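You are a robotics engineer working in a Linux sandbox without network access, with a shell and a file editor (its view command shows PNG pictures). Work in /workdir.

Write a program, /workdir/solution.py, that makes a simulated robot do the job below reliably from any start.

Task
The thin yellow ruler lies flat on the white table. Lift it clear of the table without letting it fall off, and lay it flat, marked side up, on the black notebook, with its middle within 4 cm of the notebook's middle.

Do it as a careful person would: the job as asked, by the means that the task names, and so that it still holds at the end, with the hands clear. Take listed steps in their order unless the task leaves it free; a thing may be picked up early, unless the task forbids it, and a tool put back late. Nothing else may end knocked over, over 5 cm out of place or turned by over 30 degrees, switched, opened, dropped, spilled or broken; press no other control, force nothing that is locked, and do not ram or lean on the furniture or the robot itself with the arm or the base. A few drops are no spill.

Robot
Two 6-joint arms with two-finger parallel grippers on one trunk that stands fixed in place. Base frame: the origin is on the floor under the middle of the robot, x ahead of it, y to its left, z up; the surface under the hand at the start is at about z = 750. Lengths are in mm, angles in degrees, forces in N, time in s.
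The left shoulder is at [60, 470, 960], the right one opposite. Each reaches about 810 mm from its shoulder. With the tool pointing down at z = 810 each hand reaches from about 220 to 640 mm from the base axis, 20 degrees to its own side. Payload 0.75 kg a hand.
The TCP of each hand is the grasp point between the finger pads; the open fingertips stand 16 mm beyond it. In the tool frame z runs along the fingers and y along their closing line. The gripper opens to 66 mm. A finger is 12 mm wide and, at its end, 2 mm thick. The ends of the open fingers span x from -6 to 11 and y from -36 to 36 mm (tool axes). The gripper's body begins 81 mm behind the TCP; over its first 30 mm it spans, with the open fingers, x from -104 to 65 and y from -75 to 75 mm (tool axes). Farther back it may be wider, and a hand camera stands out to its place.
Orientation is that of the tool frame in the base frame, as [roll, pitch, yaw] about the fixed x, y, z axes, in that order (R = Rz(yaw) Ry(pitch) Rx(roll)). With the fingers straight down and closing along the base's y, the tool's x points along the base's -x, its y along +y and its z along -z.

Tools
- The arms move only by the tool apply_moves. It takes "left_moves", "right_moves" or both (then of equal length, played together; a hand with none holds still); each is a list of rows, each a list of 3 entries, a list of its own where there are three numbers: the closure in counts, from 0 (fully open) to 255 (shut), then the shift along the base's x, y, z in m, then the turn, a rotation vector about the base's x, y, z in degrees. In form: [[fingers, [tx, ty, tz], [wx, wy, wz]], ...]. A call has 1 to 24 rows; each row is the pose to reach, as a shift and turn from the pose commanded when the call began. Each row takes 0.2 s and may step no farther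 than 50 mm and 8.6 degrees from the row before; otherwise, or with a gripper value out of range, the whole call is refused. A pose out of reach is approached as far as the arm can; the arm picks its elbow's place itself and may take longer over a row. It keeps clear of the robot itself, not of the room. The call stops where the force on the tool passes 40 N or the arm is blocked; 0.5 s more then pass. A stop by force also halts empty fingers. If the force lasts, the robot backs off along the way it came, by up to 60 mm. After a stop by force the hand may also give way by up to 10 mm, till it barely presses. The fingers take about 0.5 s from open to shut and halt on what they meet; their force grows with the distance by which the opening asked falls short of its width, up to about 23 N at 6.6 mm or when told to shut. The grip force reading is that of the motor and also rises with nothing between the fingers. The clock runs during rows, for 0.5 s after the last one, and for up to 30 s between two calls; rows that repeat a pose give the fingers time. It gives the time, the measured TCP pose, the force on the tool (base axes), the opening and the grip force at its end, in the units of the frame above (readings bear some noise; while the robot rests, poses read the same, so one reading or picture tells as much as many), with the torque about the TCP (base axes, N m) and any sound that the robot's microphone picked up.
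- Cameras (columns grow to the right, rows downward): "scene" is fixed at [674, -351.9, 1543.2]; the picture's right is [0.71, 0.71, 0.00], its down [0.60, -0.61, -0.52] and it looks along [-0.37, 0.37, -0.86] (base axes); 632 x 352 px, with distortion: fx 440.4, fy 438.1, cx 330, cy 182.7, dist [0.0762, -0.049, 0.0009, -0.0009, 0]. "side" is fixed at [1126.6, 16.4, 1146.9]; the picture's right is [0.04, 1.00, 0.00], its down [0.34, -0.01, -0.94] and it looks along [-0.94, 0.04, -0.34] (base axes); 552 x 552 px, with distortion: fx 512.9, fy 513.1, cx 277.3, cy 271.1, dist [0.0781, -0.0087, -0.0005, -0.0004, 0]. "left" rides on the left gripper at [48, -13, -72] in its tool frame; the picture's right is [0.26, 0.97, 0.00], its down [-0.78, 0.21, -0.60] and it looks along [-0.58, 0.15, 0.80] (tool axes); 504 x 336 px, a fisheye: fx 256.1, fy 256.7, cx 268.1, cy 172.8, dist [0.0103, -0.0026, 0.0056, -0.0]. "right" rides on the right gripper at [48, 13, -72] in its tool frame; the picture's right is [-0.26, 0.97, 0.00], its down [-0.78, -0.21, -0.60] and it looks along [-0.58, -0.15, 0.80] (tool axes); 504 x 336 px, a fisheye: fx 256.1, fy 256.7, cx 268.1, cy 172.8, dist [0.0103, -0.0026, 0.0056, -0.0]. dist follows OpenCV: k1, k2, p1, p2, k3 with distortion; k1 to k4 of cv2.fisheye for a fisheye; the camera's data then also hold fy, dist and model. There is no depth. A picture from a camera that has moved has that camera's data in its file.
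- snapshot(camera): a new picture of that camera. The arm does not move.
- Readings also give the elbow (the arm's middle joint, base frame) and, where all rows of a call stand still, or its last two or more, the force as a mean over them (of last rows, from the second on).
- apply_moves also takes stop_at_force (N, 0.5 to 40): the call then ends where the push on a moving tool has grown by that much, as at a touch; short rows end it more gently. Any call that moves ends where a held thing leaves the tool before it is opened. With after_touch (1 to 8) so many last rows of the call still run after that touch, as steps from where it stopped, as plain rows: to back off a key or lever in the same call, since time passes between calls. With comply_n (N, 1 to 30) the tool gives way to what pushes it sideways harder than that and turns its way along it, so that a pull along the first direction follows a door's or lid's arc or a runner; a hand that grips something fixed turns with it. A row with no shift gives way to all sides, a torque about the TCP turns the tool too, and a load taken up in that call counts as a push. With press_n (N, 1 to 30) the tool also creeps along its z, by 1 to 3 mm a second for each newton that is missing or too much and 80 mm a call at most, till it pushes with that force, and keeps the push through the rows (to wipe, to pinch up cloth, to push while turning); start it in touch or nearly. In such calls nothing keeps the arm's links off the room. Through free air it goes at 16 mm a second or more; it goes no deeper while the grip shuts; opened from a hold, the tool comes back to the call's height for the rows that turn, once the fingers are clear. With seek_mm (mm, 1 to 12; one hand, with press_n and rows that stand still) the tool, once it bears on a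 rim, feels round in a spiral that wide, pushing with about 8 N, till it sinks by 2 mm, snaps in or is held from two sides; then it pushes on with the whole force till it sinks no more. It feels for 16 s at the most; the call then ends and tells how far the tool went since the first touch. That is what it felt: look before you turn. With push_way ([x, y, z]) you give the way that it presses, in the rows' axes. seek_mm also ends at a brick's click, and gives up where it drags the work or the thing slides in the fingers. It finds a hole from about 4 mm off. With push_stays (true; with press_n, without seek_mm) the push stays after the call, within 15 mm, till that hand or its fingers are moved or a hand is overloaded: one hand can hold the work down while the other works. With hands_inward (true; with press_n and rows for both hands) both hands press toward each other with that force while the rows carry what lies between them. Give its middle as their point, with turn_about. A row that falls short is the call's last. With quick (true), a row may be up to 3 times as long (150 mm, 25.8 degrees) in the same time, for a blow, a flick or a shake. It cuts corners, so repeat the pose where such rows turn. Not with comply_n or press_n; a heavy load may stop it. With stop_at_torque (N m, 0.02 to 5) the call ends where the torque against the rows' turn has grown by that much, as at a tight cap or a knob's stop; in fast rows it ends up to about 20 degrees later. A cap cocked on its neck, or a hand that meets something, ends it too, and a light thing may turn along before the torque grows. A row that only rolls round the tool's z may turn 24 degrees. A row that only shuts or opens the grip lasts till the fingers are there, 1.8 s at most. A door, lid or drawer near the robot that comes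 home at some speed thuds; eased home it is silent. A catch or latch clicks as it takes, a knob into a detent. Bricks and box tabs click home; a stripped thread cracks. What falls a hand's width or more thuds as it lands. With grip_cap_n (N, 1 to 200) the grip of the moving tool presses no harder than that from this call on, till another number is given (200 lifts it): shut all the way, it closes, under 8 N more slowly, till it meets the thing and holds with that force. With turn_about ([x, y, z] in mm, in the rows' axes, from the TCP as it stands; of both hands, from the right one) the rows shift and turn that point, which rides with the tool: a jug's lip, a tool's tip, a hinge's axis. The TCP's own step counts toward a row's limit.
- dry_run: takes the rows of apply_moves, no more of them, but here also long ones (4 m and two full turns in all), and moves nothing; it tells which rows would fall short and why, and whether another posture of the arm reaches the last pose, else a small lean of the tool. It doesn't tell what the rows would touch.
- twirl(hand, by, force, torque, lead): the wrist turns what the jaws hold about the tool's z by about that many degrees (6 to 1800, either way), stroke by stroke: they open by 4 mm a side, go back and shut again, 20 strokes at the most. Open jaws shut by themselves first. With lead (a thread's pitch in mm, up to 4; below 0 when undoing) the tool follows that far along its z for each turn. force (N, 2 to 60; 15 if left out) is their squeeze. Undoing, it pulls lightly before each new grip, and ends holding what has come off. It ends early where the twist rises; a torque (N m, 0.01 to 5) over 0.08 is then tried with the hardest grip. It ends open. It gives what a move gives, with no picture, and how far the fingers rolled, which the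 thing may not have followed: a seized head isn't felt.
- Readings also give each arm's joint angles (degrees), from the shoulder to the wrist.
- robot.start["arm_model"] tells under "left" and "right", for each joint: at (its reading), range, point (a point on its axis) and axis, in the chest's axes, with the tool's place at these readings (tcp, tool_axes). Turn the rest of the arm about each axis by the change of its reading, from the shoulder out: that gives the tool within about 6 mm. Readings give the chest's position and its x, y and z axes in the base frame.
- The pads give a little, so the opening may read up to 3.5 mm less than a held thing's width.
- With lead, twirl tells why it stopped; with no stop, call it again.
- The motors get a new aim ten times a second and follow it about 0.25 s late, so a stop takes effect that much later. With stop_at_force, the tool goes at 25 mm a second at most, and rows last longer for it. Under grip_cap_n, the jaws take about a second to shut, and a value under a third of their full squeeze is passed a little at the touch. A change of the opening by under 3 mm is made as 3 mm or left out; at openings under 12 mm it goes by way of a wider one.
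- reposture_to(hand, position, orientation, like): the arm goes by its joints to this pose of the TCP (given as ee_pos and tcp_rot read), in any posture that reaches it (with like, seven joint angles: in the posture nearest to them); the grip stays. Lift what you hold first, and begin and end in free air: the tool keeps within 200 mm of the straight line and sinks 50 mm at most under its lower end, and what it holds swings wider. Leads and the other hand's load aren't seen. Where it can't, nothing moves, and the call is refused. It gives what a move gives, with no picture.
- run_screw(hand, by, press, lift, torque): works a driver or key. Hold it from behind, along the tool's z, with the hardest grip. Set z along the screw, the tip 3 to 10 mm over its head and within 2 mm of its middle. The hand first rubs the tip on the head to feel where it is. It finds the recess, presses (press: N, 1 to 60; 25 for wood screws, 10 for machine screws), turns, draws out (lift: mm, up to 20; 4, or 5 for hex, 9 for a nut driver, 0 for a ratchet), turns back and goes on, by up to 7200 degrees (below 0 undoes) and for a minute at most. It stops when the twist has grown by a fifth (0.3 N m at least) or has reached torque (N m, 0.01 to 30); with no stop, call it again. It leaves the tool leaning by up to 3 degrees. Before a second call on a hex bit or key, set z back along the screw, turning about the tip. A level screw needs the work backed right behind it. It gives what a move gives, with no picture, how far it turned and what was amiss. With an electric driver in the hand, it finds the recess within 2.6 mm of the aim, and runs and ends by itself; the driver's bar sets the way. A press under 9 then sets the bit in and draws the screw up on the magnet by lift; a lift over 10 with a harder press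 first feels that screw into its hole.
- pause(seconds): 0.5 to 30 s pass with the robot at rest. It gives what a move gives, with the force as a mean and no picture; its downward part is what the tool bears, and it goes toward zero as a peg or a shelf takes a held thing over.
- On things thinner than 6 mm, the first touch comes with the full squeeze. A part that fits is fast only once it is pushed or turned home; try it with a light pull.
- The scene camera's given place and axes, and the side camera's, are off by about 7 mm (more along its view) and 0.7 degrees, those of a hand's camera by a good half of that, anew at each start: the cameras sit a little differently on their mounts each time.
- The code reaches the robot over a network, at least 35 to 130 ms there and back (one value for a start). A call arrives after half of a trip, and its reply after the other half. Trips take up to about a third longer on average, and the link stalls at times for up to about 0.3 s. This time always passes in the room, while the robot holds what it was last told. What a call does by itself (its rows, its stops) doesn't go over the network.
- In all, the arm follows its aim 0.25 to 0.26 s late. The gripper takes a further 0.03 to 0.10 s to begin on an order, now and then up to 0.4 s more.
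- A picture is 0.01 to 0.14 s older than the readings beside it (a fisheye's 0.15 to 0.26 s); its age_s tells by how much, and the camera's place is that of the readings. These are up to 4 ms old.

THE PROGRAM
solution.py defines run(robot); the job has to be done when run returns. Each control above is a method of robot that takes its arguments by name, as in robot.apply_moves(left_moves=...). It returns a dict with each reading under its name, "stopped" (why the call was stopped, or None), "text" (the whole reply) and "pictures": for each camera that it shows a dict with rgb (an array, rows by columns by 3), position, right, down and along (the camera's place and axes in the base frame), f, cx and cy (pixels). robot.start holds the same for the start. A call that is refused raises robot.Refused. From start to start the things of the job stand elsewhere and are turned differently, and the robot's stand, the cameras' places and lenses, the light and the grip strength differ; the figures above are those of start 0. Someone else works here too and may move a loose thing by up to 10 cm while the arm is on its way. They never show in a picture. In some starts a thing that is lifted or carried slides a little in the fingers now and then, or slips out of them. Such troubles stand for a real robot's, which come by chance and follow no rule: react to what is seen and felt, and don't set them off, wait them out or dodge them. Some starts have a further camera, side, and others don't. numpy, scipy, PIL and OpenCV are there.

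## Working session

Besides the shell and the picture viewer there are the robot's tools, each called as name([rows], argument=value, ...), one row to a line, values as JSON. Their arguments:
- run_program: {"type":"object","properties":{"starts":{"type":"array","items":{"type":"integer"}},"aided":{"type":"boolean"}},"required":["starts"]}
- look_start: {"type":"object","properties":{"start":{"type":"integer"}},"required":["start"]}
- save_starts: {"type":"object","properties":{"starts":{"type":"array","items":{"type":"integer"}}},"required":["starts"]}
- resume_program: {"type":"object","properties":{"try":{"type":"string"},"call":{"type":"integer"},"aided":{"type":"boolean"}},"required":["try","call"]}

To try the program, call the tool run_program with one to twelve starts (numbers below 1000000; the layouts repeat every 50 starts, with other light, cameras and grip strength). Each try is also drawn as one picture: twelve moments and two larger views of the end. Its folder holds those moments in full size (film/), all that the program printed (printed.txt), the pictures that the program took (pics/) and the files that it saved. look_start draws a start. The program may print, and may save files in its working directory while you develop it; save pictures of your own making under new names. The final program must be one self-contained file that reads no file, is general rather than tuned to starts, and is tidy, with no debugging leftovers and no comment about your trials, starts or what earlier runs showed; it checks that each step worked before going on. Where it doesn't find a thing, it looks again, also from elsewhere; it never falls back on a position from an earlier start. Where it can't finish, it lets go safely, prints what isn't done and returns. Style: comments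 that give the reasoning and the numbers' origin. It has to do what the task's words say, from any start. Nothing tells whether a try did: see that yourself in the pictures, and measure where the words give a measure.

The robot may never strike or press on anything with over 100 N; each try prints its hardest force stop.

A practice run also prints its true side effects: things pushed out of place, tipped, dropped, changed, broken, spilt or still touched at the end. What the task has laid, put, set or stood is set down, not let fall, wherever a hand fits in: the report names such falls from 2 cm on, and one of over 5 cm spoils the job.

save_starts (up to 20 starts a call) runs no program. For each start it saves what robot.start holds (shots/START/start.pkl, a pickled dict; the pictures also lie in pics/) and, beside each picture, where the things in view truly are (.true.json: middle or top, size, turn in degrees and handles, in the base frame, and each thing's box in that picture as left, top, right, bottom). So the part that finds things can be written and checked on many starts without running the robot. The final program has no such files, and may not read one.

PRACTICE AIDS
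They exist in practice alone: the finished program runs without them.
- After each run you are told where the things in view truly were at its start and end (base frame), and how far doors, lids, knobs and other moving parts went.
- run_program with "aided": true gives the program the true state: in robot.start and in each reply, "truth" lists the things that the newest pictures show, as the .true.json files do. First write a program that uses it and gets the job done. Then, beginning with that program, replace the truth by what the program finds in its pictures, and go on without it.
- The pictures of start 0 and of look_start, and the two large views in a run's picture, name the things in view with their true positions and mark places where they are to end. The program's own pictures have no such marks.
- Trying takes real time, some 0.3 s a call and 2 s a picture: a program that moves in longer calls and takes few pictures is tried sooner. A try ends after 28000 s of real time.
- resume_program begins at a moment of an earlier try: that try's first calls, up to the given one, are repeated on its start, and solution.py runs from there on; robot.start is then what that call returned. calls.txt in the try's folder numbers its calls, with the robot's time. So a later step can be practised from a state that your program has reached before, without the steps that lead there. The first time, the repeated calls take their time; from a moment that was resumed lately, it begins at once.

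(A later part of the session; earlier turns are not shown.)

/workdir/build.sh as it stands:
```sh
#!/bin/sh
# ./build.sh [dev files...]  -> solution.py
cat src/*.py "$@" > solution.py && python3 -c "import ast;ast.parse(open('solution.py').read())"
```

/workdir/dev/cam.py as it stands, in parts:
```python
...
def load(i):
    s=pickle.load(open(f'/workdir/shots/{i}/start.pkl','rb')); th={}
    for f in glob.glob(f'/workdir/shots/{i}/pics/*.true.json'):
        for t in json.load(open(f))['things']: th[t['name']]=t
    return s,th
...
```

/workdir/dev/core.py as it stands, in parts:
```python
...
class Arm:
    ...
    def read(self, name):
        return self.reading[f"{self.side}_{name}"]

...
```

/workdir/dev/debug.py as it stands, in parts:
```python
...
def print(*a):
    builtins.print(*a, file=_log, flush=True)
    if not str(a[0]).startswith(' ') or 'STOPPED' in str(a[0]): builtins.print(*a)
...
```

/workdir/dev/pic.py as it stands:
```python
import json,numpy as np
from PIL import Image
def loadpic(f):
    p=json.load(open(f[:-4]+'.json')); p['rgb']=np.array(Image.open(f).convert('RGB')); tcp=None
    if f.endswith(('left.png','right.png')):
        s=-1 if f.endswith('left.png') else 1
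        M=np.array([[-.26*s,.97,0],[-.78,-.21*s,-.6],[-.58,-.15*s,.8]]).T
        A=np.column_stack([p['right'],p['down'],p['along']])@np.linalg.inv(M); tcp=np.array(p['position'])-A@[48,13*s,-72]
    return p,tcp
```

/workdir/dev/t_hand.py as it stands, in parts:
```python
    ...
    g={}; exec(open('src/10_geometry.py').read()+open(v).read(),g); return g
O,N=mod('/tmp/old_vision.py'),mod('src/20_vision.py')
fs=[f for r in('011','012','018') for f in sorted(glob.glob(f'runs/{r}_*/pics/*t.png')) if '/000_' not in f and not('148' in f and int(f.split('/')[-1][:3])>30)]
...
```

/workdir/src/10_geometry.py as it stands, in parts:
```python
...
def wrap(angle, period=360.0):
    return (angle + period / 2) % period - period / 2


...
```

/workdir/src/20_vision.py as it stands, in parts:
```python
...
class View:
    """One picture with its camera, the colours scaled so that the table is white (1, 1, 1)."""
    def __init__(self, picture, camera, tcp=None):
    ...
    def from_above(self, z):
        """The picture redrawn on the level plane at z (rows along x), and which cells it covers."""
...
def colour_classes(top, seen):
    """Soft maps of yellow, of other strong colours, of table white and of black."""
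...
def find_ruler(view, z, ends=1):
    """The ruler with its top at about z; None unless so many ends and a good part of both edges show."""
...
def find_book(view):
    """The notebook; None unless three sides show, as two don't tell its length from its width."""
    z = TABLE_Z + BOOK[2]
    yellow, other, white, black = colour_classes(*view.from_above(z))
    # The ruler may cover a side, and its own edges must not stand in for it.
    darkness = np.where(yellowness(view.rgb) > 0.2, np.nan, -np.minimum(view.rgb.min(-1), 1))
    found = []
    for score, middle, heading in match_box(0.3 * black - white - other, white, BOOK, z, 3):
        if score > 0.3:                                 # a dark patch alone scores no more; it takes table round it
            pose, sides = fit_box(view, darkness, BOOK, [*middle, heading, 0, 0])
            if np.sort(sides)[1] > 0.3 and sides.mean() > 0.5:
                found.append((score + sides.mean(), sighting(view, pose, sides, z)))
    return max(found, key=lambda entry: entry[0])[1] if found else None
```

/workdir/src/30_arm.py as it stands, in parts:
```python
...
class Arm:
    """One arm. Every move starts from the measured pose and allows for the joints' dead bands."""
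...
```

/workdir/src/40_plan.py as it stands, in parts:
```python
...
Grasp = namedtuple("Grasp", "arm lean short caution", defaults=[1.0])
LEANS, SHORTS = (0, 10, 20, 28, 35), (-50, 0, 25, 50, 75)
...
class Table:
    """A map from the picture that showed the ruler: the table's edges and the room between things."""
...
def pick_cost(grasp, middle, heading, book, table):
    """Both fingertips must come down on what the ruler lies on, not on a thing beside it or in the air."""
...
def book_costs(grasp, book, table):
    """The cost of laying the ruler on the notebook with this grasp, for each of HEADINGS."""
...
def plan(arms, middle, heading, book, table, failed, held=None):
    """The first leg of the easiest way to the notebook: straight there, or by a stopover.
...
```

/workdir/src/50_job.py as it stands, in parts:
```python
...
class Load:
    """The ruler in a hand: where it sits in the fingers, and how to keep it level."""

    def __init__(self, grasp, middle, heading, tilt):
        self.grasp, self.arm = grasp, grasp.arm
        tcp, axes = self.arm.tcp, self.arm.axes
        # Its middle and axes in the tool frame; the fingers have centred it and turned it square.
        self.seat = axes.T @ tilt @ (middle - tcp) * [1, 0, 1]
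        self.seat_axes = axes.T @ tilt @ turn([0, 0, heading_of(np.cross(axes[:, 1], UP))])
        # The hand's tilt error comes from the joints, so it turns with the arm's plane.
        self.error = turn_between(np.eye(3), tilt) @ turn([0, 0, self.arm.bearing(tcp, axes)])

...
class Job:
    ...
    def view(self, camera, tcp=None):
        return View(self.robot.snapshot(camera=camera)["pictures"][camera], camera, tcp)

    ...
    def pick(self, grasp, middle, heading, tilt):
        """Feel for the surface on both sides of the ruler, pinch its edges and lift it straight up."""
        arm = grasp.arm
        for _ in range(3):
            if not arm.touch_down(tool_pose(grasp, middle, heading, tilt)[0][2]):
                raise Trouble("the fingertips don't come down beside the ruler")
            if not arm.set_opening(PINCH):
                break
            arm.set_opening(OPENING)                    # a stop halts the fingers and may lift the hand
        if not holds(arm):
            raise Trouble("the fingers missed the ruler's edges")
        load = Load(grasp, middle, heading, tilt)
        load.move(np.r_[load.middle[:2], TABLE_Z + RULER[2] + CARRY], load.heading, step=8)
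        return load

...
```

run_program(starts=[200,203,204,206,209,211,212,224,232,236,239,248])

```text
start 200: the program ran to its end; ended at 57 s after 32 calls; force stops 0; side effects: none; picture: runs/020_start200/film.png
truly, at the start (base frame, mm): ruler middle [464.0, 230.0, 751.0], turned 77.0 degrees; notebook middle [383.0, -137.0, 756.0], turned 63.0 degrees; pencil middle [370.0, 581.0, 754.0], turned 90.0 degrees; top muslin square middle [696.0, 154.0, 757.0], its own corners [[817.0, 54.0, 757.0], [823.0, 268.0, 757.0], [586.0, 266.0, 758.0], [554.0, 24.0, 756.0]], 100% lying open; muslin square middle [695.0, 155.0, 756.0], its own corners [[817.0, 35.0, 753.0], [826.0, 277.0, 761.0], [578.0, 276.0, 754.0], [552.0, 28.0, 756.0]], 100% lying open; muslin square middle [699.0, 157.0, 754.0], its own corners [[833.0, 36.0, 753.0], [831.0, 287.0, 753.0], [571.0, 280.0, 752.0], [553.0, 24.0, 752.0]], 100% lying open; muslin square middle [702.0, 163.0, 751.0], its own corners [[849.0, 51.0, 751.0], [837.0, 278.0, 751.0], [573.0, 290.0, 751.0], [543.0, 29.0, 752.0]], 100% lying open; muslin square middle [706.0, 157.0, 755.0], its own corners [[832.0, 49.0, 755.0], [848.0, 269.0, 755.0], [583.0, 289.0, 754.0], [552.0, 19.0, 752.0]], 100% lying open; muslin square middle [706.0, 161.0, 753.0], its own corners [[845.0, 42.0, 752.0], [834.0, 289.0, 752.0], [582.0, 290.0, 753.0], [555.0, 20.0, 752.0]], 100% lying open; muslin square middle [710.0, 165.0, 753.0], its own corners [[843.0, 50.0, 753.0], [849.0, 279.0, 751.0], [599.0, 290.0, 753.0], [541.0, 38.0, 751.0]], 100% lying open; muslin square middle [709.0, 161.0, 750.0], its own corners [[853.0, 43.0, 750.0], [845.0, 286.0, 750.0], [584.0, 290.0, 750.0], [547.0, 23.0, 751.0]],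 100% lying open; muslin square middle [712.0, 157.0, 752.0], its own corners [[842.0, 38.0, 752.0], [852.0, 282.0, 750.0], [593.0, 286.0, 752.0], [556.0, 20.0, 751.0]], 100% lying open
truly, at the end (base frame, mm): ruler middle [376.0, -142.0, 764.0], turned 130.0 degrees; notebook middle [382.0, -138.0, 756.0], turned 63.0 degrees; pencil middle [370.0, 581.0, 754.0], turned 90.0 degrees
Done: the ruler lies on the notebook.

start 203: the program ran to its end; ended at 60 s after 32 calls; force stops 0; side effects: none; picture: runs/020_start203/film.png
truly, at the start (base frame, mm): ruler middle [491.0, 249.0, 751.0], turned 118.0 degrees; notebook middle [452.0, -64.0, 756.0], turned 66.0 degrees
truly, at the end (base frame, mm): ruler middle [453.0, -64.0, 764.0], turned 137.0 degrees; notebook middle [451.0, -65.0, 756.0], turned 66.0 degrees; pencil middle [340.0, 600.0, 754.0], turned 90.0 degrees
Done: the ruler lies on the notebook.

start 204: the program ran to its end; ended at 141 s after 78 calls; force stops 0; side effects: none; picture: runs/020_start204/film.png
truly, at the start (base frame, mm): ruler middle [335.0, 172.0, 751.0], turned 148.0 degrees; notebook middle [373.0, -103.0, 756.0], turned -31.0 degrees; top muslin square middle [646.0, 154.0, 757.0], its own corners [[767.0, 53.0, 757.0], [773.0, 268.0, 757.0], [536.0, 266.0, 758.0], [504.0, 24.0, 756.0]], 100% lying open; muslin square middle [645.0, 155.0, 756.0], its own corners [[767.0, 35.0, 753.0], [776.0, 277.0, 761.0], [528.0, 276.0, 754.0], [502.0, 27.0, 756.0]], 100% lying open; pencil middle [320.0, 489.0, 754.0], turned 90.0 degrees; muslin square middle [649.0, 157.0, 754.0], its own corners [[783.0, 35.0, 753.0], [782.0, 287.0, 753.0], [521.0, 279.0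, 752.0], [503.0, 23.0, 752.0]], 100% lying open; muslin square middle [656.0, 157.0, 755.0], its own corners [[782.0, 49.0, 755.0], [799.0, 269.0, 755.0], [533.0, 288.0, 754.0], [502.0, 19.0, 752.0]], 100% lying open; muslin square middle [652.0, 162.0, 751.0], its own corners [[799.0, 50.0, 751.0], [787.0, 277.0, 751.0], [523.0, 290.0, 751.0], [493.0, 29.0, 752.0]], 100% lying open; muslin square middle [656.0, 161.0, 753.0], its own corners [[795.0, 42.0, 752.0], [784.0, 289.0, 752.0], [532.0, 290.0, 753.0], [505.0, 20.0, 752.0]], 100% lying open; muslin square middle [660.0, 165.0, 753.0], its own corners [[793.0, 50.0, 753.0], [799.0, 279.0, 751.0], [549.0, 290.0, 753.0], [491.0, 38.0, 751.0]], 100% lying open; muslin square middle [659.0, 161.0, 750.0], its own corners [[803.0, 42.0, 750.0], [795.0, 285.0, 750.0], [534.0, 290.0, 750.0], [497.0, 22.0, 751.0]], 100% lying open; muslin square middle [662.0, 157.0, 752.0], its own corners [[792.0, 37.0, 752.0], [802.0, 282.0, 750.0], [543.0, 286.0, 752.0], [506.0, 20.0, 751.0]], 100% lying open
truly, at the end (base frame, mm): ruler middle [374.0, -107.0, 764.0], turned 69.0 degrees; notebook middle [376.0, -104.0, 756.0], turned -31.0 degrees; pencil middle [320.0, 489.0, 754.0], turned 90.0 degrees
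Done: the ruler lies on the notebook.

start 206: the program ran to its end; ended at 88 s after 53 calls; force stops 0; side effects: none; picture: runs/020_start206/film.png
truly, at the start (base frame, mm): ruler middle [379.0, 225.0, 751.0], turned -66.0 degrees; notebook middle [420.0, -103.0, 756.0], turned -162.0 degrees; pencil middle [454.0, 550.0, 754.0], turned 90.0 degrees; top muslin square middle [696.0, 154.0, 757.0], its own corners [[817.0, 53.0, 757.0], [823.0, 268.0, 757.0], [586.0, 266.0, 758.0], [554.0, 24.0, 756.0]], 100% lying open; muslin square middle [695.0, 155.0, 756.0], its own corners [[817.0, 35.0, 753.0], [826.0, 277.0, 761.0], [578.0, 276.0, 754.0], [552.0, 27.0, 756.0]], 100% lying open; muslin square middle [699.0, 157.0, 754.0], its own corners [[833.0, 35.0, 753.0], [832.0, 287.0, 753.0], [571.0, 279.0, 752.0], [553.0, 23.0, 752.0]], 100% lying open; muslin square middle [702.0, 162.0, 751.0], its own corners [[849.0, 50.0, 751.0], [837.0, 277.0, 751.0], [573.0, 290.0, 751.0], [543.0, 29.0, 752.0]], 100% lying open; muslin square middle [706.0, 157.0, 755.0], its own corners [[832.0, 49.0, 755.0], [849.0, 269.0, 755.0], [583.0, 288.0, 754.0], [552.0, 19.0, 752.0]], 100% lying open; muslin square middle [710.0, 165.0, 753.0], its own corners [[843.0, 50.0, 753.0], [849.0, 279.0, 751.0], [599.0, 290.0, 753.0], [541.0, 38.0, 751.0]], 100% lying open; muslin square middle [706.0, 161.0, 753.0], its own corners [[845.0, 42.0, 752.0], [834.0, 289.0, 752.0], [582.0, 290.0, 753.0], [555.0, 20.0, 752.0]], 100% lying open; muslin square middle [709.0, 161.0, 750.0], its own corners [[853.0, 42.0, 750.0], [845.0, 285.0, 750.0], [584.0, 290.0, 750.0], [547.0, 22.0, 751.0]], 100% lying open; muslin square middle [712.0, 157.0, 752.0], its own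 corners [[842.0, 37.0, 752.0], [852.0, 282.0, 750.0], [593.0, 286.0, 752.0], [556.0, 20.0, 751.0]], 100% lying open
truly, at the end (base frame, mm): ruler middle [413.0, -107.0, 764.0], turned -69.0 degrees; notebook middle [420.0, -103.0, 756.0], turned -162.0 degrees; pencil middle [454.0, 550.0, 754.0], turned 90.0 degrees
Done: the ruler lies on the notebook.

start 209: the program ran to its end; ended at 50 s after 30 calls; force stops 0; side effects: none; picture: runs/020_start209/film.png
truly, at the start (base frame, mm): ruler middle [459.0, -11.0, 751.0], turned 0.0 degrees; notebook middle [422.0, -155.0, 756.0], turned 84.0 degrees
truly, at the end (base frame, mm): ruler middle [424.0, -148.0, 764.0], turned -5.0 degrees; notebook middle [422.0, -157.0, 756.0], turned 84.0 degrees; pencil middle [420.0, 501.0, 754.0], turned 90.0 degrees
Done: the ruler lies on the notebook.

start 211: the program ran to its end; ended at 96 s after 54 calls; force stops 0; side effects: none; picture: runs/020_start211/film.png
truly, at the start (base frame, mm): ruler middle [389.0, 222.0, 751.0], turned -140.0 degrees; notebook middle [635.0, -101.0, 756.0], turned -64.0 degrees; top muslin square middle [696.0, 154.0, 757.0], its own corners [[817.0, 54.0, 757.0], [823.0, 268.0, 757.0], [586.0, 266.0, 758.0], [554.0, 24.0, 756.0]], 100% lying open; muslin square middle [695.0, 155.0, 756.0], its own corners [[817.0, 35.0, 753.0], [826.0, 277.0, 761.0], [578.0, 276.0, 754.0], [552.0, 28.0, 756.0]], 100% lying open; pencil middle [439.0, 550.0, 754.0], turned 90.0 degrees
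truly, at the end (base frame, mm): ruler middle [638.0, -93.0, 764.0], turned -152.0 degrees; notebook middle [635.0, -101.0, 756.0], turned -64.0 degrees; pencil middle [439.0, 550.0, 754.0], turned 90.0 degrees
Done: the ruler lies on the notebook.

start 212: the program ran to its end; ended at 60 s after 34 calls; force stops 0; side effects: none; picture: runs/020_start212/film.png
truly, at the start (base frame, mm): ruler middle [421.0, 249.0, 751.0], turned -118.0 degrees; notebook middle [425.0, -117.0, 756.0], turned 96.0 degrees; pencil middle [359.0, 500.0, 754.0], turned 90.0 degrees
truly, at the end (base frame, mm): ruler middle [432.0, -117.0, 764.0], turned -60.0 degrees; notebook middle [425.0, -117.0, 756.0], turned 97.0 degrees; pencil middle [359.0, 500.0, 754.0], turned 90.0 degrees
Done: the ruler lies on the notebook.

start 224: the program ran to its end; ended at 96 s after 57 calls; force stops 0; side effects: none; picture: runs/020_start224/film.png
truly, at the start (base frame, mm): ruler middle [477.0, 269.0, 751.0], turned 56.0 degrees; notebook middle [448.0, -151.0, 756.0], turned -57.0 degrees; pencil middle [382.0, 550.0, 754.0], turned 90.0 degrees; top muslin square middle [746.0, 154.0, 757.0], its own corners [[867.0, 53.0, 757.0], [873.0, 268.0, 757.0], [636.0, 266.0, 758.0], [604.0, 24.0, 756.0]], 100% lying open; muslin square middle [745.0, 155.0, 756.0], its own corners [[867.0, 35.0, 753.0], [876.0, 277.0, 761.0], [628.0, 276.0, 754.0], [602.0, 27.0, 756.0]], 100% lying open; muslin square middle [749.0, 157.0, 754.0], its own corners [[883.0, 35.0, 753.0], [882.0, 287.0, 753.0], [621.0, 279.0, 752.0], [603.0, 23.0, 752.0]], 100% lying open; muslin square middle [752.0, 162.0, 751.0], its own corners [[899.0, 50.0,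 751.0], [887.0, 277.0, 751.0], [623.0, 290.0, 751.0], [593.0, 29.0, 752.0]], 100% lying open; muslin square middle [756.0, 157.0, 755.0], its own corners [[882.0, 49.0, 755.0], [899.0, 269.0, 755.0], [633.0, 288.0, 754.0], [602.0, 19.0, 752.0]], 100% lying open; muslin square middle [756.0, 161.0, 753.0], its own corners [[895.0, 42.0, 752.0], [884.0, 289.0, 752.0], [632.0, 290.0, 753.0], [605.0, 20.0, 752.0]], 100% lying open; muslin square middle [760.0, 165.0, 753.0], its own corners [[893.0, 50.0, 753.0], [899.0, 279.0, 751.0], [649.0, 290.0, 753.0], [591.0, 38.0, 751.0]], 100% lying open; muslin square middle [759.0, 161.0, 750.0], its own corners [[903.0, 42.0, 750.0], [895.0, 285.0, 750.0], [634.0, 290.0, 750.0], [597.0, 22.0, 751.0]], 100% lying open; muslin square middle [762.0, 157.0, 752.0], its own corners [[892.0, 37.0, 752.0], [902.0, 282.0, 750.0], [643.0, 286.0, 752.0], [606.0, 20.0, 751.0]], 100% lying open
truly, at the end (base frame, mm): ruler middle [445.0, -143.0, 764.0], turned 30.0 degrees; notebook middle [447.0, -151.0, 756.0], turned -57.0 degrees; pencil middle [382.0, 550.0, 754.0], turned 90.0 degrees
Done: the ruler lies on the notebook.

start 232: the program ran to its end; ended at 95 s after 56 calls; force stops 0; side effects: none; picture: runs/020_start232/film.png
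truly, at the start (base frame, mm): ruler middle [363.0, 117.0, 751.0], turned 128.0 degrees; notebook middle [660.0, -163.0, 756.0], turned -54.0 degrees
truly, at the end (base frame, mm): ruler middle [660.0, -166.0, 764.0], turned 29.0 degrees; notebook middle [660.0, -163.0, 756.0], turned -54.0 degrees; pencil middle [471.0, 500.0, 754.0], turned 90.0 degrees
Done: the ruler lies on the notebook.

start 236: the program ran to its end; ended at 101 s after 59 calls; force stops 0; side effects: none; picture: runs/020_start236/film.png
truly, at the start (base frame, mm): ruler middle [480.0, 237.0, 751.0], turned 78.0 degrees; notebook middle [527.0, -146.0, 756.0], turned 137.0 degrees; pencil middle [420.0, 514.0, 754.0], turned 90.0 degrees; top muslin square middle [746.0, 154.0, 757.0], its own corners [[867.0, 53.0, 757.0], [873.0, 268.0, 757.0], [636.0, 266.0, 758.0], [604.0, 24.0, 756.0]], 100% lying open; muslin square middle [745.0, 155.0, 756.0], its own corners [[867.0, 35.0, 753.0], [876.0, 277.0, 761.0], [628.0, 276.0, 754.0], [602.0, 27.0, 756.0]], 100% lying open; muslin square middle [749.0, 157.0, 754.0], its own corners [[883.0, 35.0, 753.0], [882.0, 287.0, 753.0], [621.0, 279.0, 752.0], [603.0, 23.0, 752.0]], 100% lying open; muslin square middle [752.0, 162.0, 751.0], its own corners [[899.0, 50.0, 751.0], [887.0, 277.0, 751.0], [623.0, 290.0, 751.0], [593.0, 29.0, 752.0]], 100% lying open; muslin square middle [756.0, 157.0, 755.0], its own corners [[882.0, 49.0, 755.0], [899.0, 269.0, 755.0], [633.0, 288.0, 754.0], [602.0, 19.0, 752.0]], 100% lying open; muslin square middle [756.0, 161.0, 753.0], its own corners [[895.0, 42.0, 752.0], [884.0, 289.0, 752.0], [632.0, 290.0, 753.0], [605.0, 20.0, 752.0]], 100% lying open; muslin square middle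 [760.0, 165.0, 753.0], its own corners [[893.0, 50.0, 753.0], [899.0, 279.0, 751.0], [649.0, 290.0, 753.0], [591.0, 38.0, 751.0]], 100% lying open; muslin square middle [759.0, 161.0, 750.0], its own corners [[903.0, 42.0, 750.0], [895.0, 285.0, 750.0], [634.0, 290.0, 750.0], [597.0, 22.0, 751.0]], 100% lying open; muslin square middle [762.0, 157.0, 752.0], its own corners [[892.0, 37.0, 752.0], [902.0, 282.0, 750.0], [643.0, 286.0, 752.0], [606.0, 20.0, 751.0]], 100% lying open
truly, at the end (base frame, mm): ruler middle [528.0, -151.0, 764.0], turned 44.0 degrees; notebook middle [526.0, -145.0, 756.0], turned 137.0 degrees; pencil middle [420.0, 514.0, 754.0], turned 90.0 degrees
Done: the ruler lies on the notebook.

start 239: the program ran to its end; ended at 118 s after 68 calls; force stops 0; side effects: none; picture: runs/020_start239/film.png
truly, at the start (base frame, mm): ruler middle [417.0, 155.0, 751.0], turned 86.0 degrees; notebook middle [463.0, -158.0, 756.0], turned 138.0 degrees
truly, at the end (base frame, mm): ruler middle [456.0, -149.0, 764.0], turned 50.0 degrees; notebook middle [461.0, -156.0, 756.0], turned 138.0 degrees; pencil middle [412.0, 550.0, 754.0], turned 90.0 degrees
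Trouble: the ruler doesn't lie where this grasp was planned for
Done: the ruler lies on the notebook.

start 248: the program ran to its end; ended at 52 s after 31 calls; force stops 0; side effects: none; picture: runs/020_start248/film.png
truly, at the start (base frame, mm): ruler middle [403.0, 50.0, 751.0], turned -140.0 degrees; notebook middle [386.0, -239.0, 756.0], turned -87.0 degrees; top muslin square middle [696.0, 104.0, 757.0], its own corners [[817.0, 3.0, 757.0], [823.0, 218.0, 757.0], [586.0, 216.0, 758.0], [554.0, -26.0, 756.0]], 100% lying open; muslin square middle [695.0, 105.0, 756.0], its own corners [[817.0, -15.0, 753.0], [826.0, 227.0, 761.0], [578.0, 226.0, 754.0], [552.0, -23.0, 756.0]], 100% lying open; muslin square middle [699.0, 107.0, 754.0], its own corners [[833.0, -15.0, 753.0], [832.0, 237.0, 753.0], [571.0, 229.0, 752.0], [553.0, -27.0, 752.0]], 100% lying open; muslin square middle [706.0, 107.0, 755.0], its own corners [[832.0, -1.0, 755.0], [849.0, 219.0, 755.0], [583.0, 238.0, 754.0], [552.0, -31.0, 752.0]], 100% lying open; muslin square middle [702.0, 112.0, 751.0], its own corners [[849.0, 0.0, 751.0], [837.0, 227.0, 751.0], [573.0, 240.0, 751.0], [543.0, -21.0, 752.0]], 100% lying open; muslin square middle [706.0, 111.0, 753.0], its own corners [[845.0, -8.0, 752.0], [834.0, 239.0, 752.0], [582.0, 240.0, 753.0], [555.0, -30.0, 752.0]], 100% lying open; muslin square middle [710.0, 115.0, 753.0], its own corners [[843.0, 0.0, 753.0], [849.0, 229.0, 751.0], [599.0, 240.0, 753.0], [541.0, -12.0, 751.0]], 100% lying open; muslin square middle [712.0, 107.0, 752.0], its own corners [[842.0, -13.0, 752.0], [852.0, 232.0, 750.0], [593.0, 236.0, 752.0], [556.0, -30.0, 751.0]], 100% lying open
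truly, at the end (base frame, mm): ruler middle [390.0, -248.0, 764.0], turned -179.0 degrees; notebook middle [386.0, -239.0, 756.0], turned -87.0 degrees; pencil middle [370.0, 456.0, 754.0], turned 90.0 degrees
Done: the ruler lies on the notebook.
```

```bash
cd /workdir; cut -c1-110 runs/020_start204/calls.txt | awk '{printf "%s | ", $0} NR%2==0{print ""}' | cut -c1-200 | head -45
```

```text
1 3.0 s apply_moves | 2 6.7 s apply_moves | 
3 6.8 s snapshot | 4 10.8 s apply_moves | 
5 10.9 s snapshot | 6 12.8 s apply_moves | 
7 12.9 s snapshot | 8 14.5 s apply_moves | 
9 15.6 s apply_moves | 10 15.7 s snapshot | 
11 17.1 s apply_moves | 12 20.1 s apply_moves | 
13 23.1 s apply_moves | 14 24.6 s apply_moves | 
15 26.4 s apply_moves | 16 26.5 s snapshot | 
17 29.7 s apply_moves | 18 31.9 s apply_moves | 
19 34.3 s apply_moves | 20 34.4 s snapshot | 
21 36.9 s apply_moves | 22 40.0 s apply_moves | 
23 43.0 s apply_moves | 24 44.4 s apply_moves | 
25 45.7 s apply_moves | 26 47.3 s apply_moves | 
27 50.5 s apply_moves | 28 50.7 s snapshot | 
29 57.2 s apply_moves | 30 58.1 s apply_moves | 
31 58.2 s snapshot | 32 60.0 s apply_moves | 
33 61.0 s apply_moves | 34 61.1 s snapshot | 
35 62.7 s apply_moves | 36 62.8 s snapshot | 
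37 66.2 s apply_moves | 38 69.2 s apply_moves | 
39 71.1 s apply_moves | 40 72.9 s apply_moves | 
41 73.0 s snapshot | 42 75.5 s apply_moves | 
43 75.7 s snapshot | 44 78.2 s apply_moves | 
45 81.2 s apply_moves | 46 84.2 s apply_moves | 
47 85.7 s apply_moves | 48 86.9 s apply_moves | 
49 88.5 s apply_moves | 50 94.0 s apply_moves | 
51 94.1 s snapshot | 52 99.7 s apply_moves | 
53 99.8 s snapshot | 54 101.8 s apply_moves | 
55 102.9 s apply_moves | 56 103.9 s apply_moves | 
57 104.0 s snapshot | 58 105.6 s apply_moves | 
59 105.8 s snapshot | 60 109.2 s apply_moves | 
61 112.2 s apply_moves | 62 113.6 s apply_moves | 
63 115.5 s apply_moves | 64 116.7 s apply_moves | 
65 116.8 s snapshot | 66 120.2 s apply_moves | 
67 121.3 s apply_moves | 68 122.3 s apply_moves | 
69 124.7 s apply_moves | 70 124.8 s snapshot | 
71 127.2 s apply_moves | 72 130.2 s apply_moves | 
73 133.2 s apply_moves | 74 134.6 s apply_moves | 
75 135.9 s apply_moves | 76 137.4 s apply_moves | 
77 140.7 s apply_moves | 78 140.8 s snapshot | 
```

View /workdir/runs/020_start204/film.png

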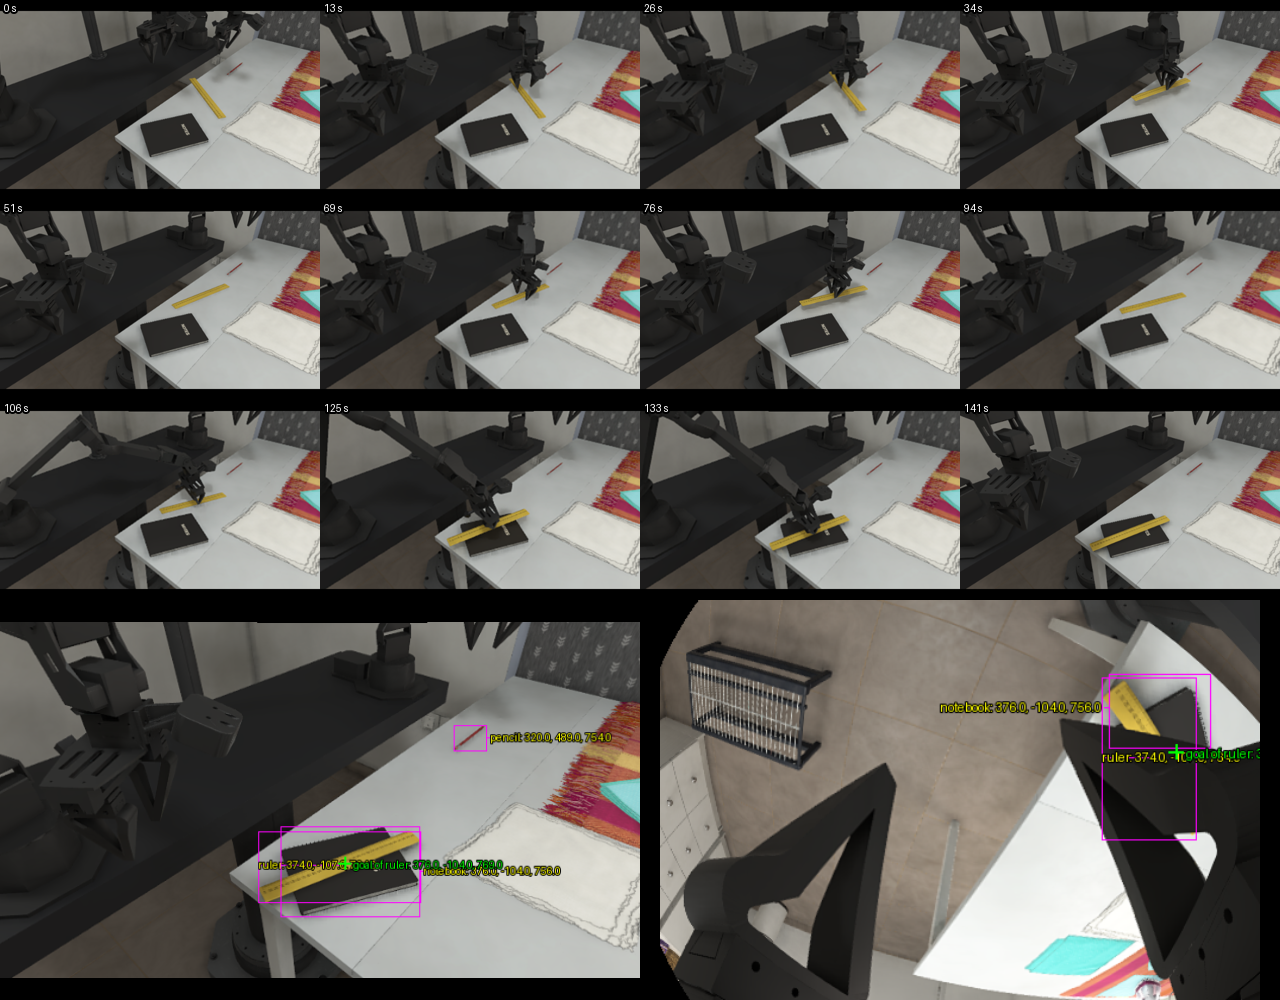

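```bash
cd /workdir; cat > dev/t_204.py <<'E'
import sys,pickle; sys.path.insert(0,'dev')
from pic import loadpic
exec(''.join(open(f'src/{n}.py').read() for n in('10_geometry','20_vision','30_arm','40_plan','50_job')))
np.set_printoptions(precision=1,suppress=True,linewidth=200)
class R: start=pickle.load(open('shots/4/start.pkl','rb'))
arms=[Arm(R,'left'),Arm(R,'right')]
import glob
for f in ['003','028','051']:
    p,_=loadpic(f'runs/020_start204/pics/{f}_scene.png'); v=View(p,'scene'); r,b=find_ruler(v,752.6),find_book(v); T=Table(r,b)
    if f=='003': off=np.array([335,172,0])-r.middle*[1,1,0]
    T.shift=off; b=b._replace(middle=b.middle+off); m=r.middle+off
    l=plan(arms,m,r.heading,b,T,[]); print(f,m,round(r.heading),b.middle,T.corner,'->',l.grasp.arm.side,l.grasp[1:],round(wrap(l.heading)),l.goal,l.goal_heading,l.final)
    o=sorted((pick_cost(g,m,h,b,T)+book_costs(g,b,T).min(),g.arm.side,g[1:3],round(h)) for g in [Grasp(a,l,s) for a in arms for l in LEANS for s in SHORTS] for h in (r.heading,r.heading+180))
    print('   direct',[(round(float(x[0]),2),)+x[1:] for x in o[:3]])
E
python3 dev/t_204.py
```

```text
Traceback (most recent call last):
  File "/workdir/dev/t_204.py", line 9, in <module>
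    p,_=loadpic(f'runs/020_start204/pics/{f}_scene.png'); v=View(p,'scene'); r,b=find_ruler(v,752.6),find_book(v); T=Table(r,b)
        ~~~~~~~^^^^^^^^^^^^^^^^^^^^^^^^^^^^^^^^^^^^^^^^^
  File "/workdir/dev/pic.py", line 4, in loadpic
    p=json.load(open(f[:-4]+'.json')); p['rgb']=np.array(Image.open(f).convert('RGB')); tcp=None
                ~~~~^^^^^^^^^^^^^^^^
FileNotFoundError: [Errno 2] No such file or directory: 'runs/020_start204/pics/003_scene.json'
```

```bash
cd /workdir; ls runs/020_start204/pics/*scene.png | xargs -n1 basename | tr '\n' ' '; sed -i "s/\['003','028','051'\]/['004','029','052']/; s/f=='003'/f=='004'/" dev/t_204.py; python3 dev/t_204.py
```

```text
000_scene.png 004_scene.png 020_scene.png 025_scene.png 035_scene.png 051_scene.png 053_scene.png 064_scene.png 081_scene.png 087_scene.png 097_scene.png 004 [335.  172.  752.6] 148 [ 369.6 -110.2  763. ] [ 220. -248.] -> left (0, 0, 1.0) -32 [320.1  85.5 752.6] -120.0 False
   direct [(inf, 'left', (0, -50), 148), (inf, 'left', (0, -50), 328), (inf, 'left', (0, 0), 148)]Traceback (most recent call last):
  File "/workdir/dev/t_204.py", line 9, in <module>
    p,_=loadpic(f'runs/020_start204/pics/{f}_scene.png'); v=View(p,'scene'); r,b=find_ruler(v,752.6),find_book(v); T=Table(r,b)
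        ~~~~~~~^^^^^^^^^^^^^^^^^^^^^^^^^^^^^^^^^^^^^^^^^
  File "/workdir/dev/pic.py", line 4, in loadpic
    p=json.load(open(f[:-4]+'.json')); p['rgb']=np.array(Image.open(f).convert('RGB')); tcp=None
                ~~~~^^^^^^^^^^^^^^^^
FileNotFoundError: [Errno 2] No such file or directory: 'runs/020_start204/pics/029_scene.json'
```

```bash
cd /workdir; sed -i "s/\['004','029','052'\]/['004','035','064']/" dev/t_204.py; python3 dev/t_204.py
```

```text
004 [335.  172.  752.6] 148 [ 369.6 -110.2  763. ] [ 220. -248.] -> left (0, 0, 1.0) -32 [320.1  85.5 752.6] -120.0 False
   direct [(inf, 'left', (0, -50), 148), (inf, 'left', (0, -50), 328), (inf, 'left', (0, 0), 148)]
035 [322.8 165.1 752.6] 73 [ 369.6 -110.2  763. ] [ 220. -248.] -> left (20, 25, 1.0) -107 [ 369.6 -110.2  763. ] -70.0 True
   direct [(1.95, 'left', (20, 25), 253), (2.06, 'left', (28, 25), 253), (2.16, 'left', (28, 0), 253)]
064 [326.   95.6 752.6] 63 [ 369.6 -110.2  763. ] [ 220. -248.] -> right (20, 0, 1.0) 63 [ 369.6 -110.2  763. ] 60.0 True
   direct [(1.0, 'right', (20, 0), 63), (1.12, 'right', (10, 25), 63), (1.16, 'right', (20, 25), 63)]
```

```bash
cd /workdir; cat >> dev/t_204.py <<'E'
print()
for ft,f,g,h in (('004','020',Grasp(arms[0],0,0,0.),-32),('035','051',Grasp(arms[0],20,25,0.),-107)):
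    p,_=loadpic(f'runs/020_start204/pics/{ft}_scene.png'); v=View(p,'scene'); r,b=find_ruler(v,752.6),find_book(v); T=Table(r,b); T.shift=off
    p,_=loadpic(f'runs/020_start204/pics/{f}_scene.png'); v=View(p,'scene'); r2,b2=find_ruler(v,786,2),find_book(v)
    print(f,r2 and r2.middle,r.middle,b2.middle,b.middle)
    for d in ([0,0,0],[8,0,0],[-8,0,0],[0,8,0],[0,-8,0],[0,-16,0]):
        bb=b2._replace(middle=b2.middle+off+d); m=r.middle+off+[0,0,34]
        l=plan(arms,m,h,bb,T,[],g); print('  ',d,l.goal,l.goal_heading,l.final,'book cost',book_costs(g,bb,T).min().round(2))
E
python3 dev/t_204.py | tail -15
```

```text
020 [337.5 185.2 786. ] [334.9 186.5 752.6] [369.4 -95.7 763. ] [369.5 -95.7 763. ]
   [0, 0, 0] [320.1  85.5 752.6] -120.0 False book cost inf
   [8, 0, 0] [320.1  85.5 752.6] -120.0 False book cost inf
   [-8, 0, 0] [320.1 105.5 752.6] -120.0 False book cost inf
   [0, 8, 0] [320.1  85.5 752.6] -120.0 False book cost inf
   [0, -8, 0] [320.1  85.5 752.6] -120.0 False book cost inf
   [0, -16, 0] [320.1  85.5 752.6] -120.0 False book cost inf
051 [328.  181.2 786. ] [322.7 179.6 752.6] [369.5 -95.7 763. ] [369.5 -95.7 763. ]
   [0, 0, 0] [ 369.6 -110.2  763. ] -70.0 True book cost 1.11
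   [8, 0, 0] [ 377.6 -110.2  763. ] -60.0 True book cost 1.19
   [-8, 0, 0] [ 361.6 -110.2  763. ] -70.0 True book cost 1.03
   [0, 8, 0] [ 369.6 -102.2  763. ] -60.0 True book cost 0.95
   [0, -8, 0] [ 369.6 -118.2  763. ] -70.0 True book cost 1.27
   [0, -16, 0] [ 369.6 -126.2  763. ] -70.0 True book cost 1.43
```

```bash
cd /workdir; python3 - <<'E'
def sub(f,a,b):
    s=open(f).read(); assert s.count(a)==1,(f,a,s.count(a)); open(f,'w').write(s.replace(a,b))
sub('src/20_vision.py','''    yellow, other, white, black = colour_classes(*view.from_above(z))''','''    _, other, white, black = colour_classes(*view.from_above(z))''')
sub('src/50_job.py','''    def __init__(self, grasp, middle, heading, tilt):''','''    def __init__(self, grasp, middle, tilt):''')
sub('src/50_job.py','''load = Load(grasp, middle, heading, tilt)''','''load = Load(grasp, middle, tilt)''')
E
grep -n "Load(" dev/*.py; ./build.sh dev/debug.py
```

```text
(no output)
```

run_program(starts=[204])

```text
start 204: the program ran to its end; ended at 140 s after 77 calls; force stops 0; side effects: none; picture: runs/021_start204/film.png
truly, at the start (base frame, mm): ruler middle [335.0, 172.0, 751.0], turned 148.0 degrees; notebook middle [373.0, -103.0, 756.0], turned -31.0 degrees; top muslin square middle [646.0, 154.0, 757.0], its own corners [[767.0, 53.0, 757.0], [773.0, 268.0, 757.0], [536.0, 266.0, 758.0], [504.0, 24.0, 756.0]], 100% lying open; muslin square middle [645.0, 155.0, 756.0], its own corners [[767.0, 35.0, 753.0], [776.0, 277.0, 761.0], [528.0, 276.0, 754.0], [502.0, 27.0, 756.0]], 100% lying open; pencil middle [320.0, 489.0, 754.0], turned 90.0 degrees; muslin square middle [649.0, 157.0, 754.0], its own corners [[783.0, 35.0, 753.0], [782.0, 287.0, 753.0], [521.0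, 279.0, 752.0], [503.0, 23.0, 752.0]], 100% lying open; muslin square middle [656.0, 157.0, 755.0], its own corners [[782.0, 49.0, 755.0], [799.0, 269.0, 755.0], [533.0, 288.0, 754.0], [502.0, 19.0, 752.0]], 100% lying open; muslin square middle [652.0, 162.0, 751.0], its own corners [[799.0, 50.0, 751.0], [787.0, 277.0, 751.0], [523.0, 290.0, 751.0], [493.0, 29.0, 752.0]], 100% lying open; muslin square middle [656.0, 161.0, 753.0], its own corners [[795.0, 42.0, 752.0], [784.0, 289.0, 752.0], [532.0, 290.0, 753.0], [505.0, 20.0, 752.0]], 100% lying open; muslin square middle [660.0, 165.0, 753.0], its own corners [[793.0, 50.0, 753.0], [799.0, 279.0, 751.0], [549.0, 290.0, 753.0], [491.0, 38.0, 751.0]], 100% lying open; muslin square middle [659.0, 161.0, 750.0], its own corners [[803.0, 42.0, 750.0], [795.0, 285.0, 750.0], [534.0, 290.0, 750.0], [497.0, 22.0, 751.0]], 100% lying open; muslin square middle [662.0, 157.0, 752.0], its own corners [[792.0, 37.0, 752.0], [802.0, 282.0, 750.0], [543.0, 286.0, 752.0], [506.0, 20.0, 751.0]], 100% lying open
truly, at the end (base frame, mm): ruler middle [372.0, -112.0, 764.0], turned 69.0 degrees; notebook middle [377.0, -104.0, 756.0], turned -31.0 degrees; pencil middle [320.0, 489.0, 754.0], turned 90.0 degrees
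Done: the ruler lies on the notebook.
```

```bash
cd /workdir; grep -v -E "touch|opening" runs/021_start204/log.txt | cut -c1-120
```

```text
  ruler scene [334.9 186.5 752.6] h148.3 tilt[1.1 0.3] [9 9 9 9]  
  book  scene [369.5 -95.7 763. ] h58.3 tilt[-2.1 -4.5] [6 9 9 9] 
 plan left lean 0 short 0 h -32 -> [320.  100.  752.6] -120.0 stop
  ruler left [320.6 166.  751.1] h144.8 tilt[-0.8 -1.9] [0 9 6 6] tcp [334.4 189.5 832.6] 
  ruler left [321.2 165.3 750.3] h144.5 tilt[-1.8 -1.2] [0 9 6 6] tcp [321.6 167.7 800. ] 
  ruler left [321.7 164.7 750.3] h144.6 tilt[-1.4 -1.4] [0 9 6 6] tcp [322.6 164.4 776.1] 
  carried [323.5 166.1 790.2] h-35 miss [-2.1 -4.2  1.6] w 32.9
  ruler scene [340.2 179.3 790.2] h145.6 tilt[-0.2 -3. ] [6 9 8 7]  
  book  scene [369.4 -95.7 763. ] h58.3 tilt[-2.1 -4.5] [6 9 9 9] 
 plan left lean 0 short 0 h -35 -> [323.4 166.9 752.6] -110.0 stop
  carried [323.1 163.  792.8] h-61 miss [-0.3 -3.4  4.2] w 32.9
  carried [322.3 166.  786. ] h-86 miss [-1.2 -0.6 -2.6] w 32.9
  carried [323.2 166.9 787.9] h-110 miss [-0.2  0.1 -0.7] w 32.9
  ruler scene [319.5 182.2 787.9] h72.4 tilt[-0.3  2.7] [9 9 8 9]  
  book  scene [369.5 -95.7 763. ] h58.3 tilt[-2.1 -4.5] [6 9 9 9] 
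  carried [322.9 169.3 758.5] h-110 miss [-0.3  2.4 -4.1] w 32.9
  ruler scene [321.1 180.7 752.6] h72.6 tilt[0.8 1.5] [9 9 9 9]  
  book  scene [369.5 -95.7 763. ] h58.3 tilt[-2.1 -4.5] [6 9 9 9] 
 plan left lean 0 short 0 h 73 -> [323.6  84.7 752.6] 60.0 stop
  ruler left [323.7 152.3 750. ] h69.6 tilt[-1.8 -1.9] [9 0 6 5] tcp [322.4 174.8 834.2] 
  ruler left [323.7 151.1 750.6] h69.5 tilt[-1.9 -2.1] [9 0 6 6] tcp [323.1 156.  800.6] 
  ruler left [323.3 150.8 749.8] h69.5 tilt[-1.7 -2. ] [9 0 6 6] tcp [324.9 153.6 775.7] 
  carried [323.4 148.6 788.2] h69 miss [ 2.3 -3.  -0.4] w 32.9
  ruler scene [325.3 180.1 788.2] h72.6 tilt[0.5 2.5] [9 9 8 9]  
  book  scene [369.5 -95.6 763. ] h58.3 tilt[-2.1 -4.5] [6 9 9 9] 
 plan left lean 0 short 0 h 69 -> [318.1  88.5 752.6] 60.0 stop
  carried [320.1  88.9 786.6] h60 miss [ 2.   0.4 -2. ] w 32.9
  ruler scene [322.6 119.1 786.6] h63.4 tilt[1.6 2.6] [9 9 8 9]  
  book  scene [369.5 -95.7 763. ] h58.3 tilt[-2.1 -4.5] [6 9 9 9] 
  carried [319.4  89.4 760. ] h60 miss [-0.7  0.5 -2.6] w 32.9
  ruler scene [324.5 115.2 752.6] h63.2 tilt[1.1 1.6] [9 9 9 9]  
  book  scene [369.5 -95.7 763. ] h58.4 tilt[-2.1 -4.5] [6 9 9 9] 
 plan right lean 20 short 0 h 63 -> [ 366.9 -125.8  763. ] 60.0 final
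  ruler right [329.7  98.8 750.7] h55.9 tilt[1.7 4.9] [9 0 6 6] tcp [319.6  82.9 825.4] 
  ruler right [327.2 100.5 751.7] h56.1 tilt[1.5 5. ] [9 0 5 6] tcp [332.6 100.9 802.9] 
  ruler right [326.8  99.6 749.9] h56.0 tilt[1.6 4.9] [9 0 6 6] tcp [329.1 101.7 786.7] 
  carried [329.   98.3 790. ] h56 miss [-0.1  0.3  1.4] w 32.8
  ruler scene [325.9 117.9 790. ] h63.3 tilt[1.6 2.4] [9 9 8 9]  
  book  scene [369.5 -95.7 763. ] h58.4 tilt[-2.1 -4.5] [6 9 9 9] 
 plan right lean 20 short 0 h 56 -> [ 372.6 -115.3  763. ] 60.0 final
  carried [351.1  -7.9 794.1] h58 miss [0.3 0.5 5.5] w 32.8
  carried [ 372.  -115.1  792.4] h60 miss [-0.6  0.2  3.8] w 32.8
  ruler scene [ 369.  -103.   792.4] h69.1 tilt[2.1 2.4] [9 9 7 9]  
  book  scene [369.  -95.4 763. ] h58.4 tilt[-1.7 -4.2] [6 6 5 9] 
  carried [ 370.  -117.1  776.1] h60 miss [-2.  -2.   0.5] w 32.8
  ruler scene [363.8 -96.9 752.6] h67.6 tilt[2.5 2.1] [9 9 9 9]  
  book  scene [373.2 -96.9 763. ] h58.5 tilt[-2.  -4.4] [4 6 9 9] 
Done: the ruler lies on the notebook.
```

```bash
cd /workdir; ./build.sh; cp solution.py /tmp/clean_v2.py; tail -22 solution.py; grep -c "development only" solution.py
```

```text
            self.let_go(arm, arm.tcp[2] - (load.middle[2] - z))
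        except (Trouble, self.robot.Refused):
            self.failed.append(leg)
            raise
        finally:
            self.let_go(arm)


def run(robot):
    job = Job(robot)
    for rounds_left in range(ROUNDS, -1, -1):
        try:
            ruler, book = job.survey()
            if apart(job.place_of(ruler), job.place_of(book)) < ON_TARGET:
                print("Done: the ruler lies on the notebook." if shows_print(ruler) else
                      "Not done: the ruler lies on the notebook, but its marks don't show.")
                return
            if rounds_left:
                job.do_leg(ruler, book)
        except (Trouble, robot.Refused) as trouble:
            print("Trouble:", trouble)
    print("Not done: the ruler doesn't lie on the middle of the notebook.")
0
```

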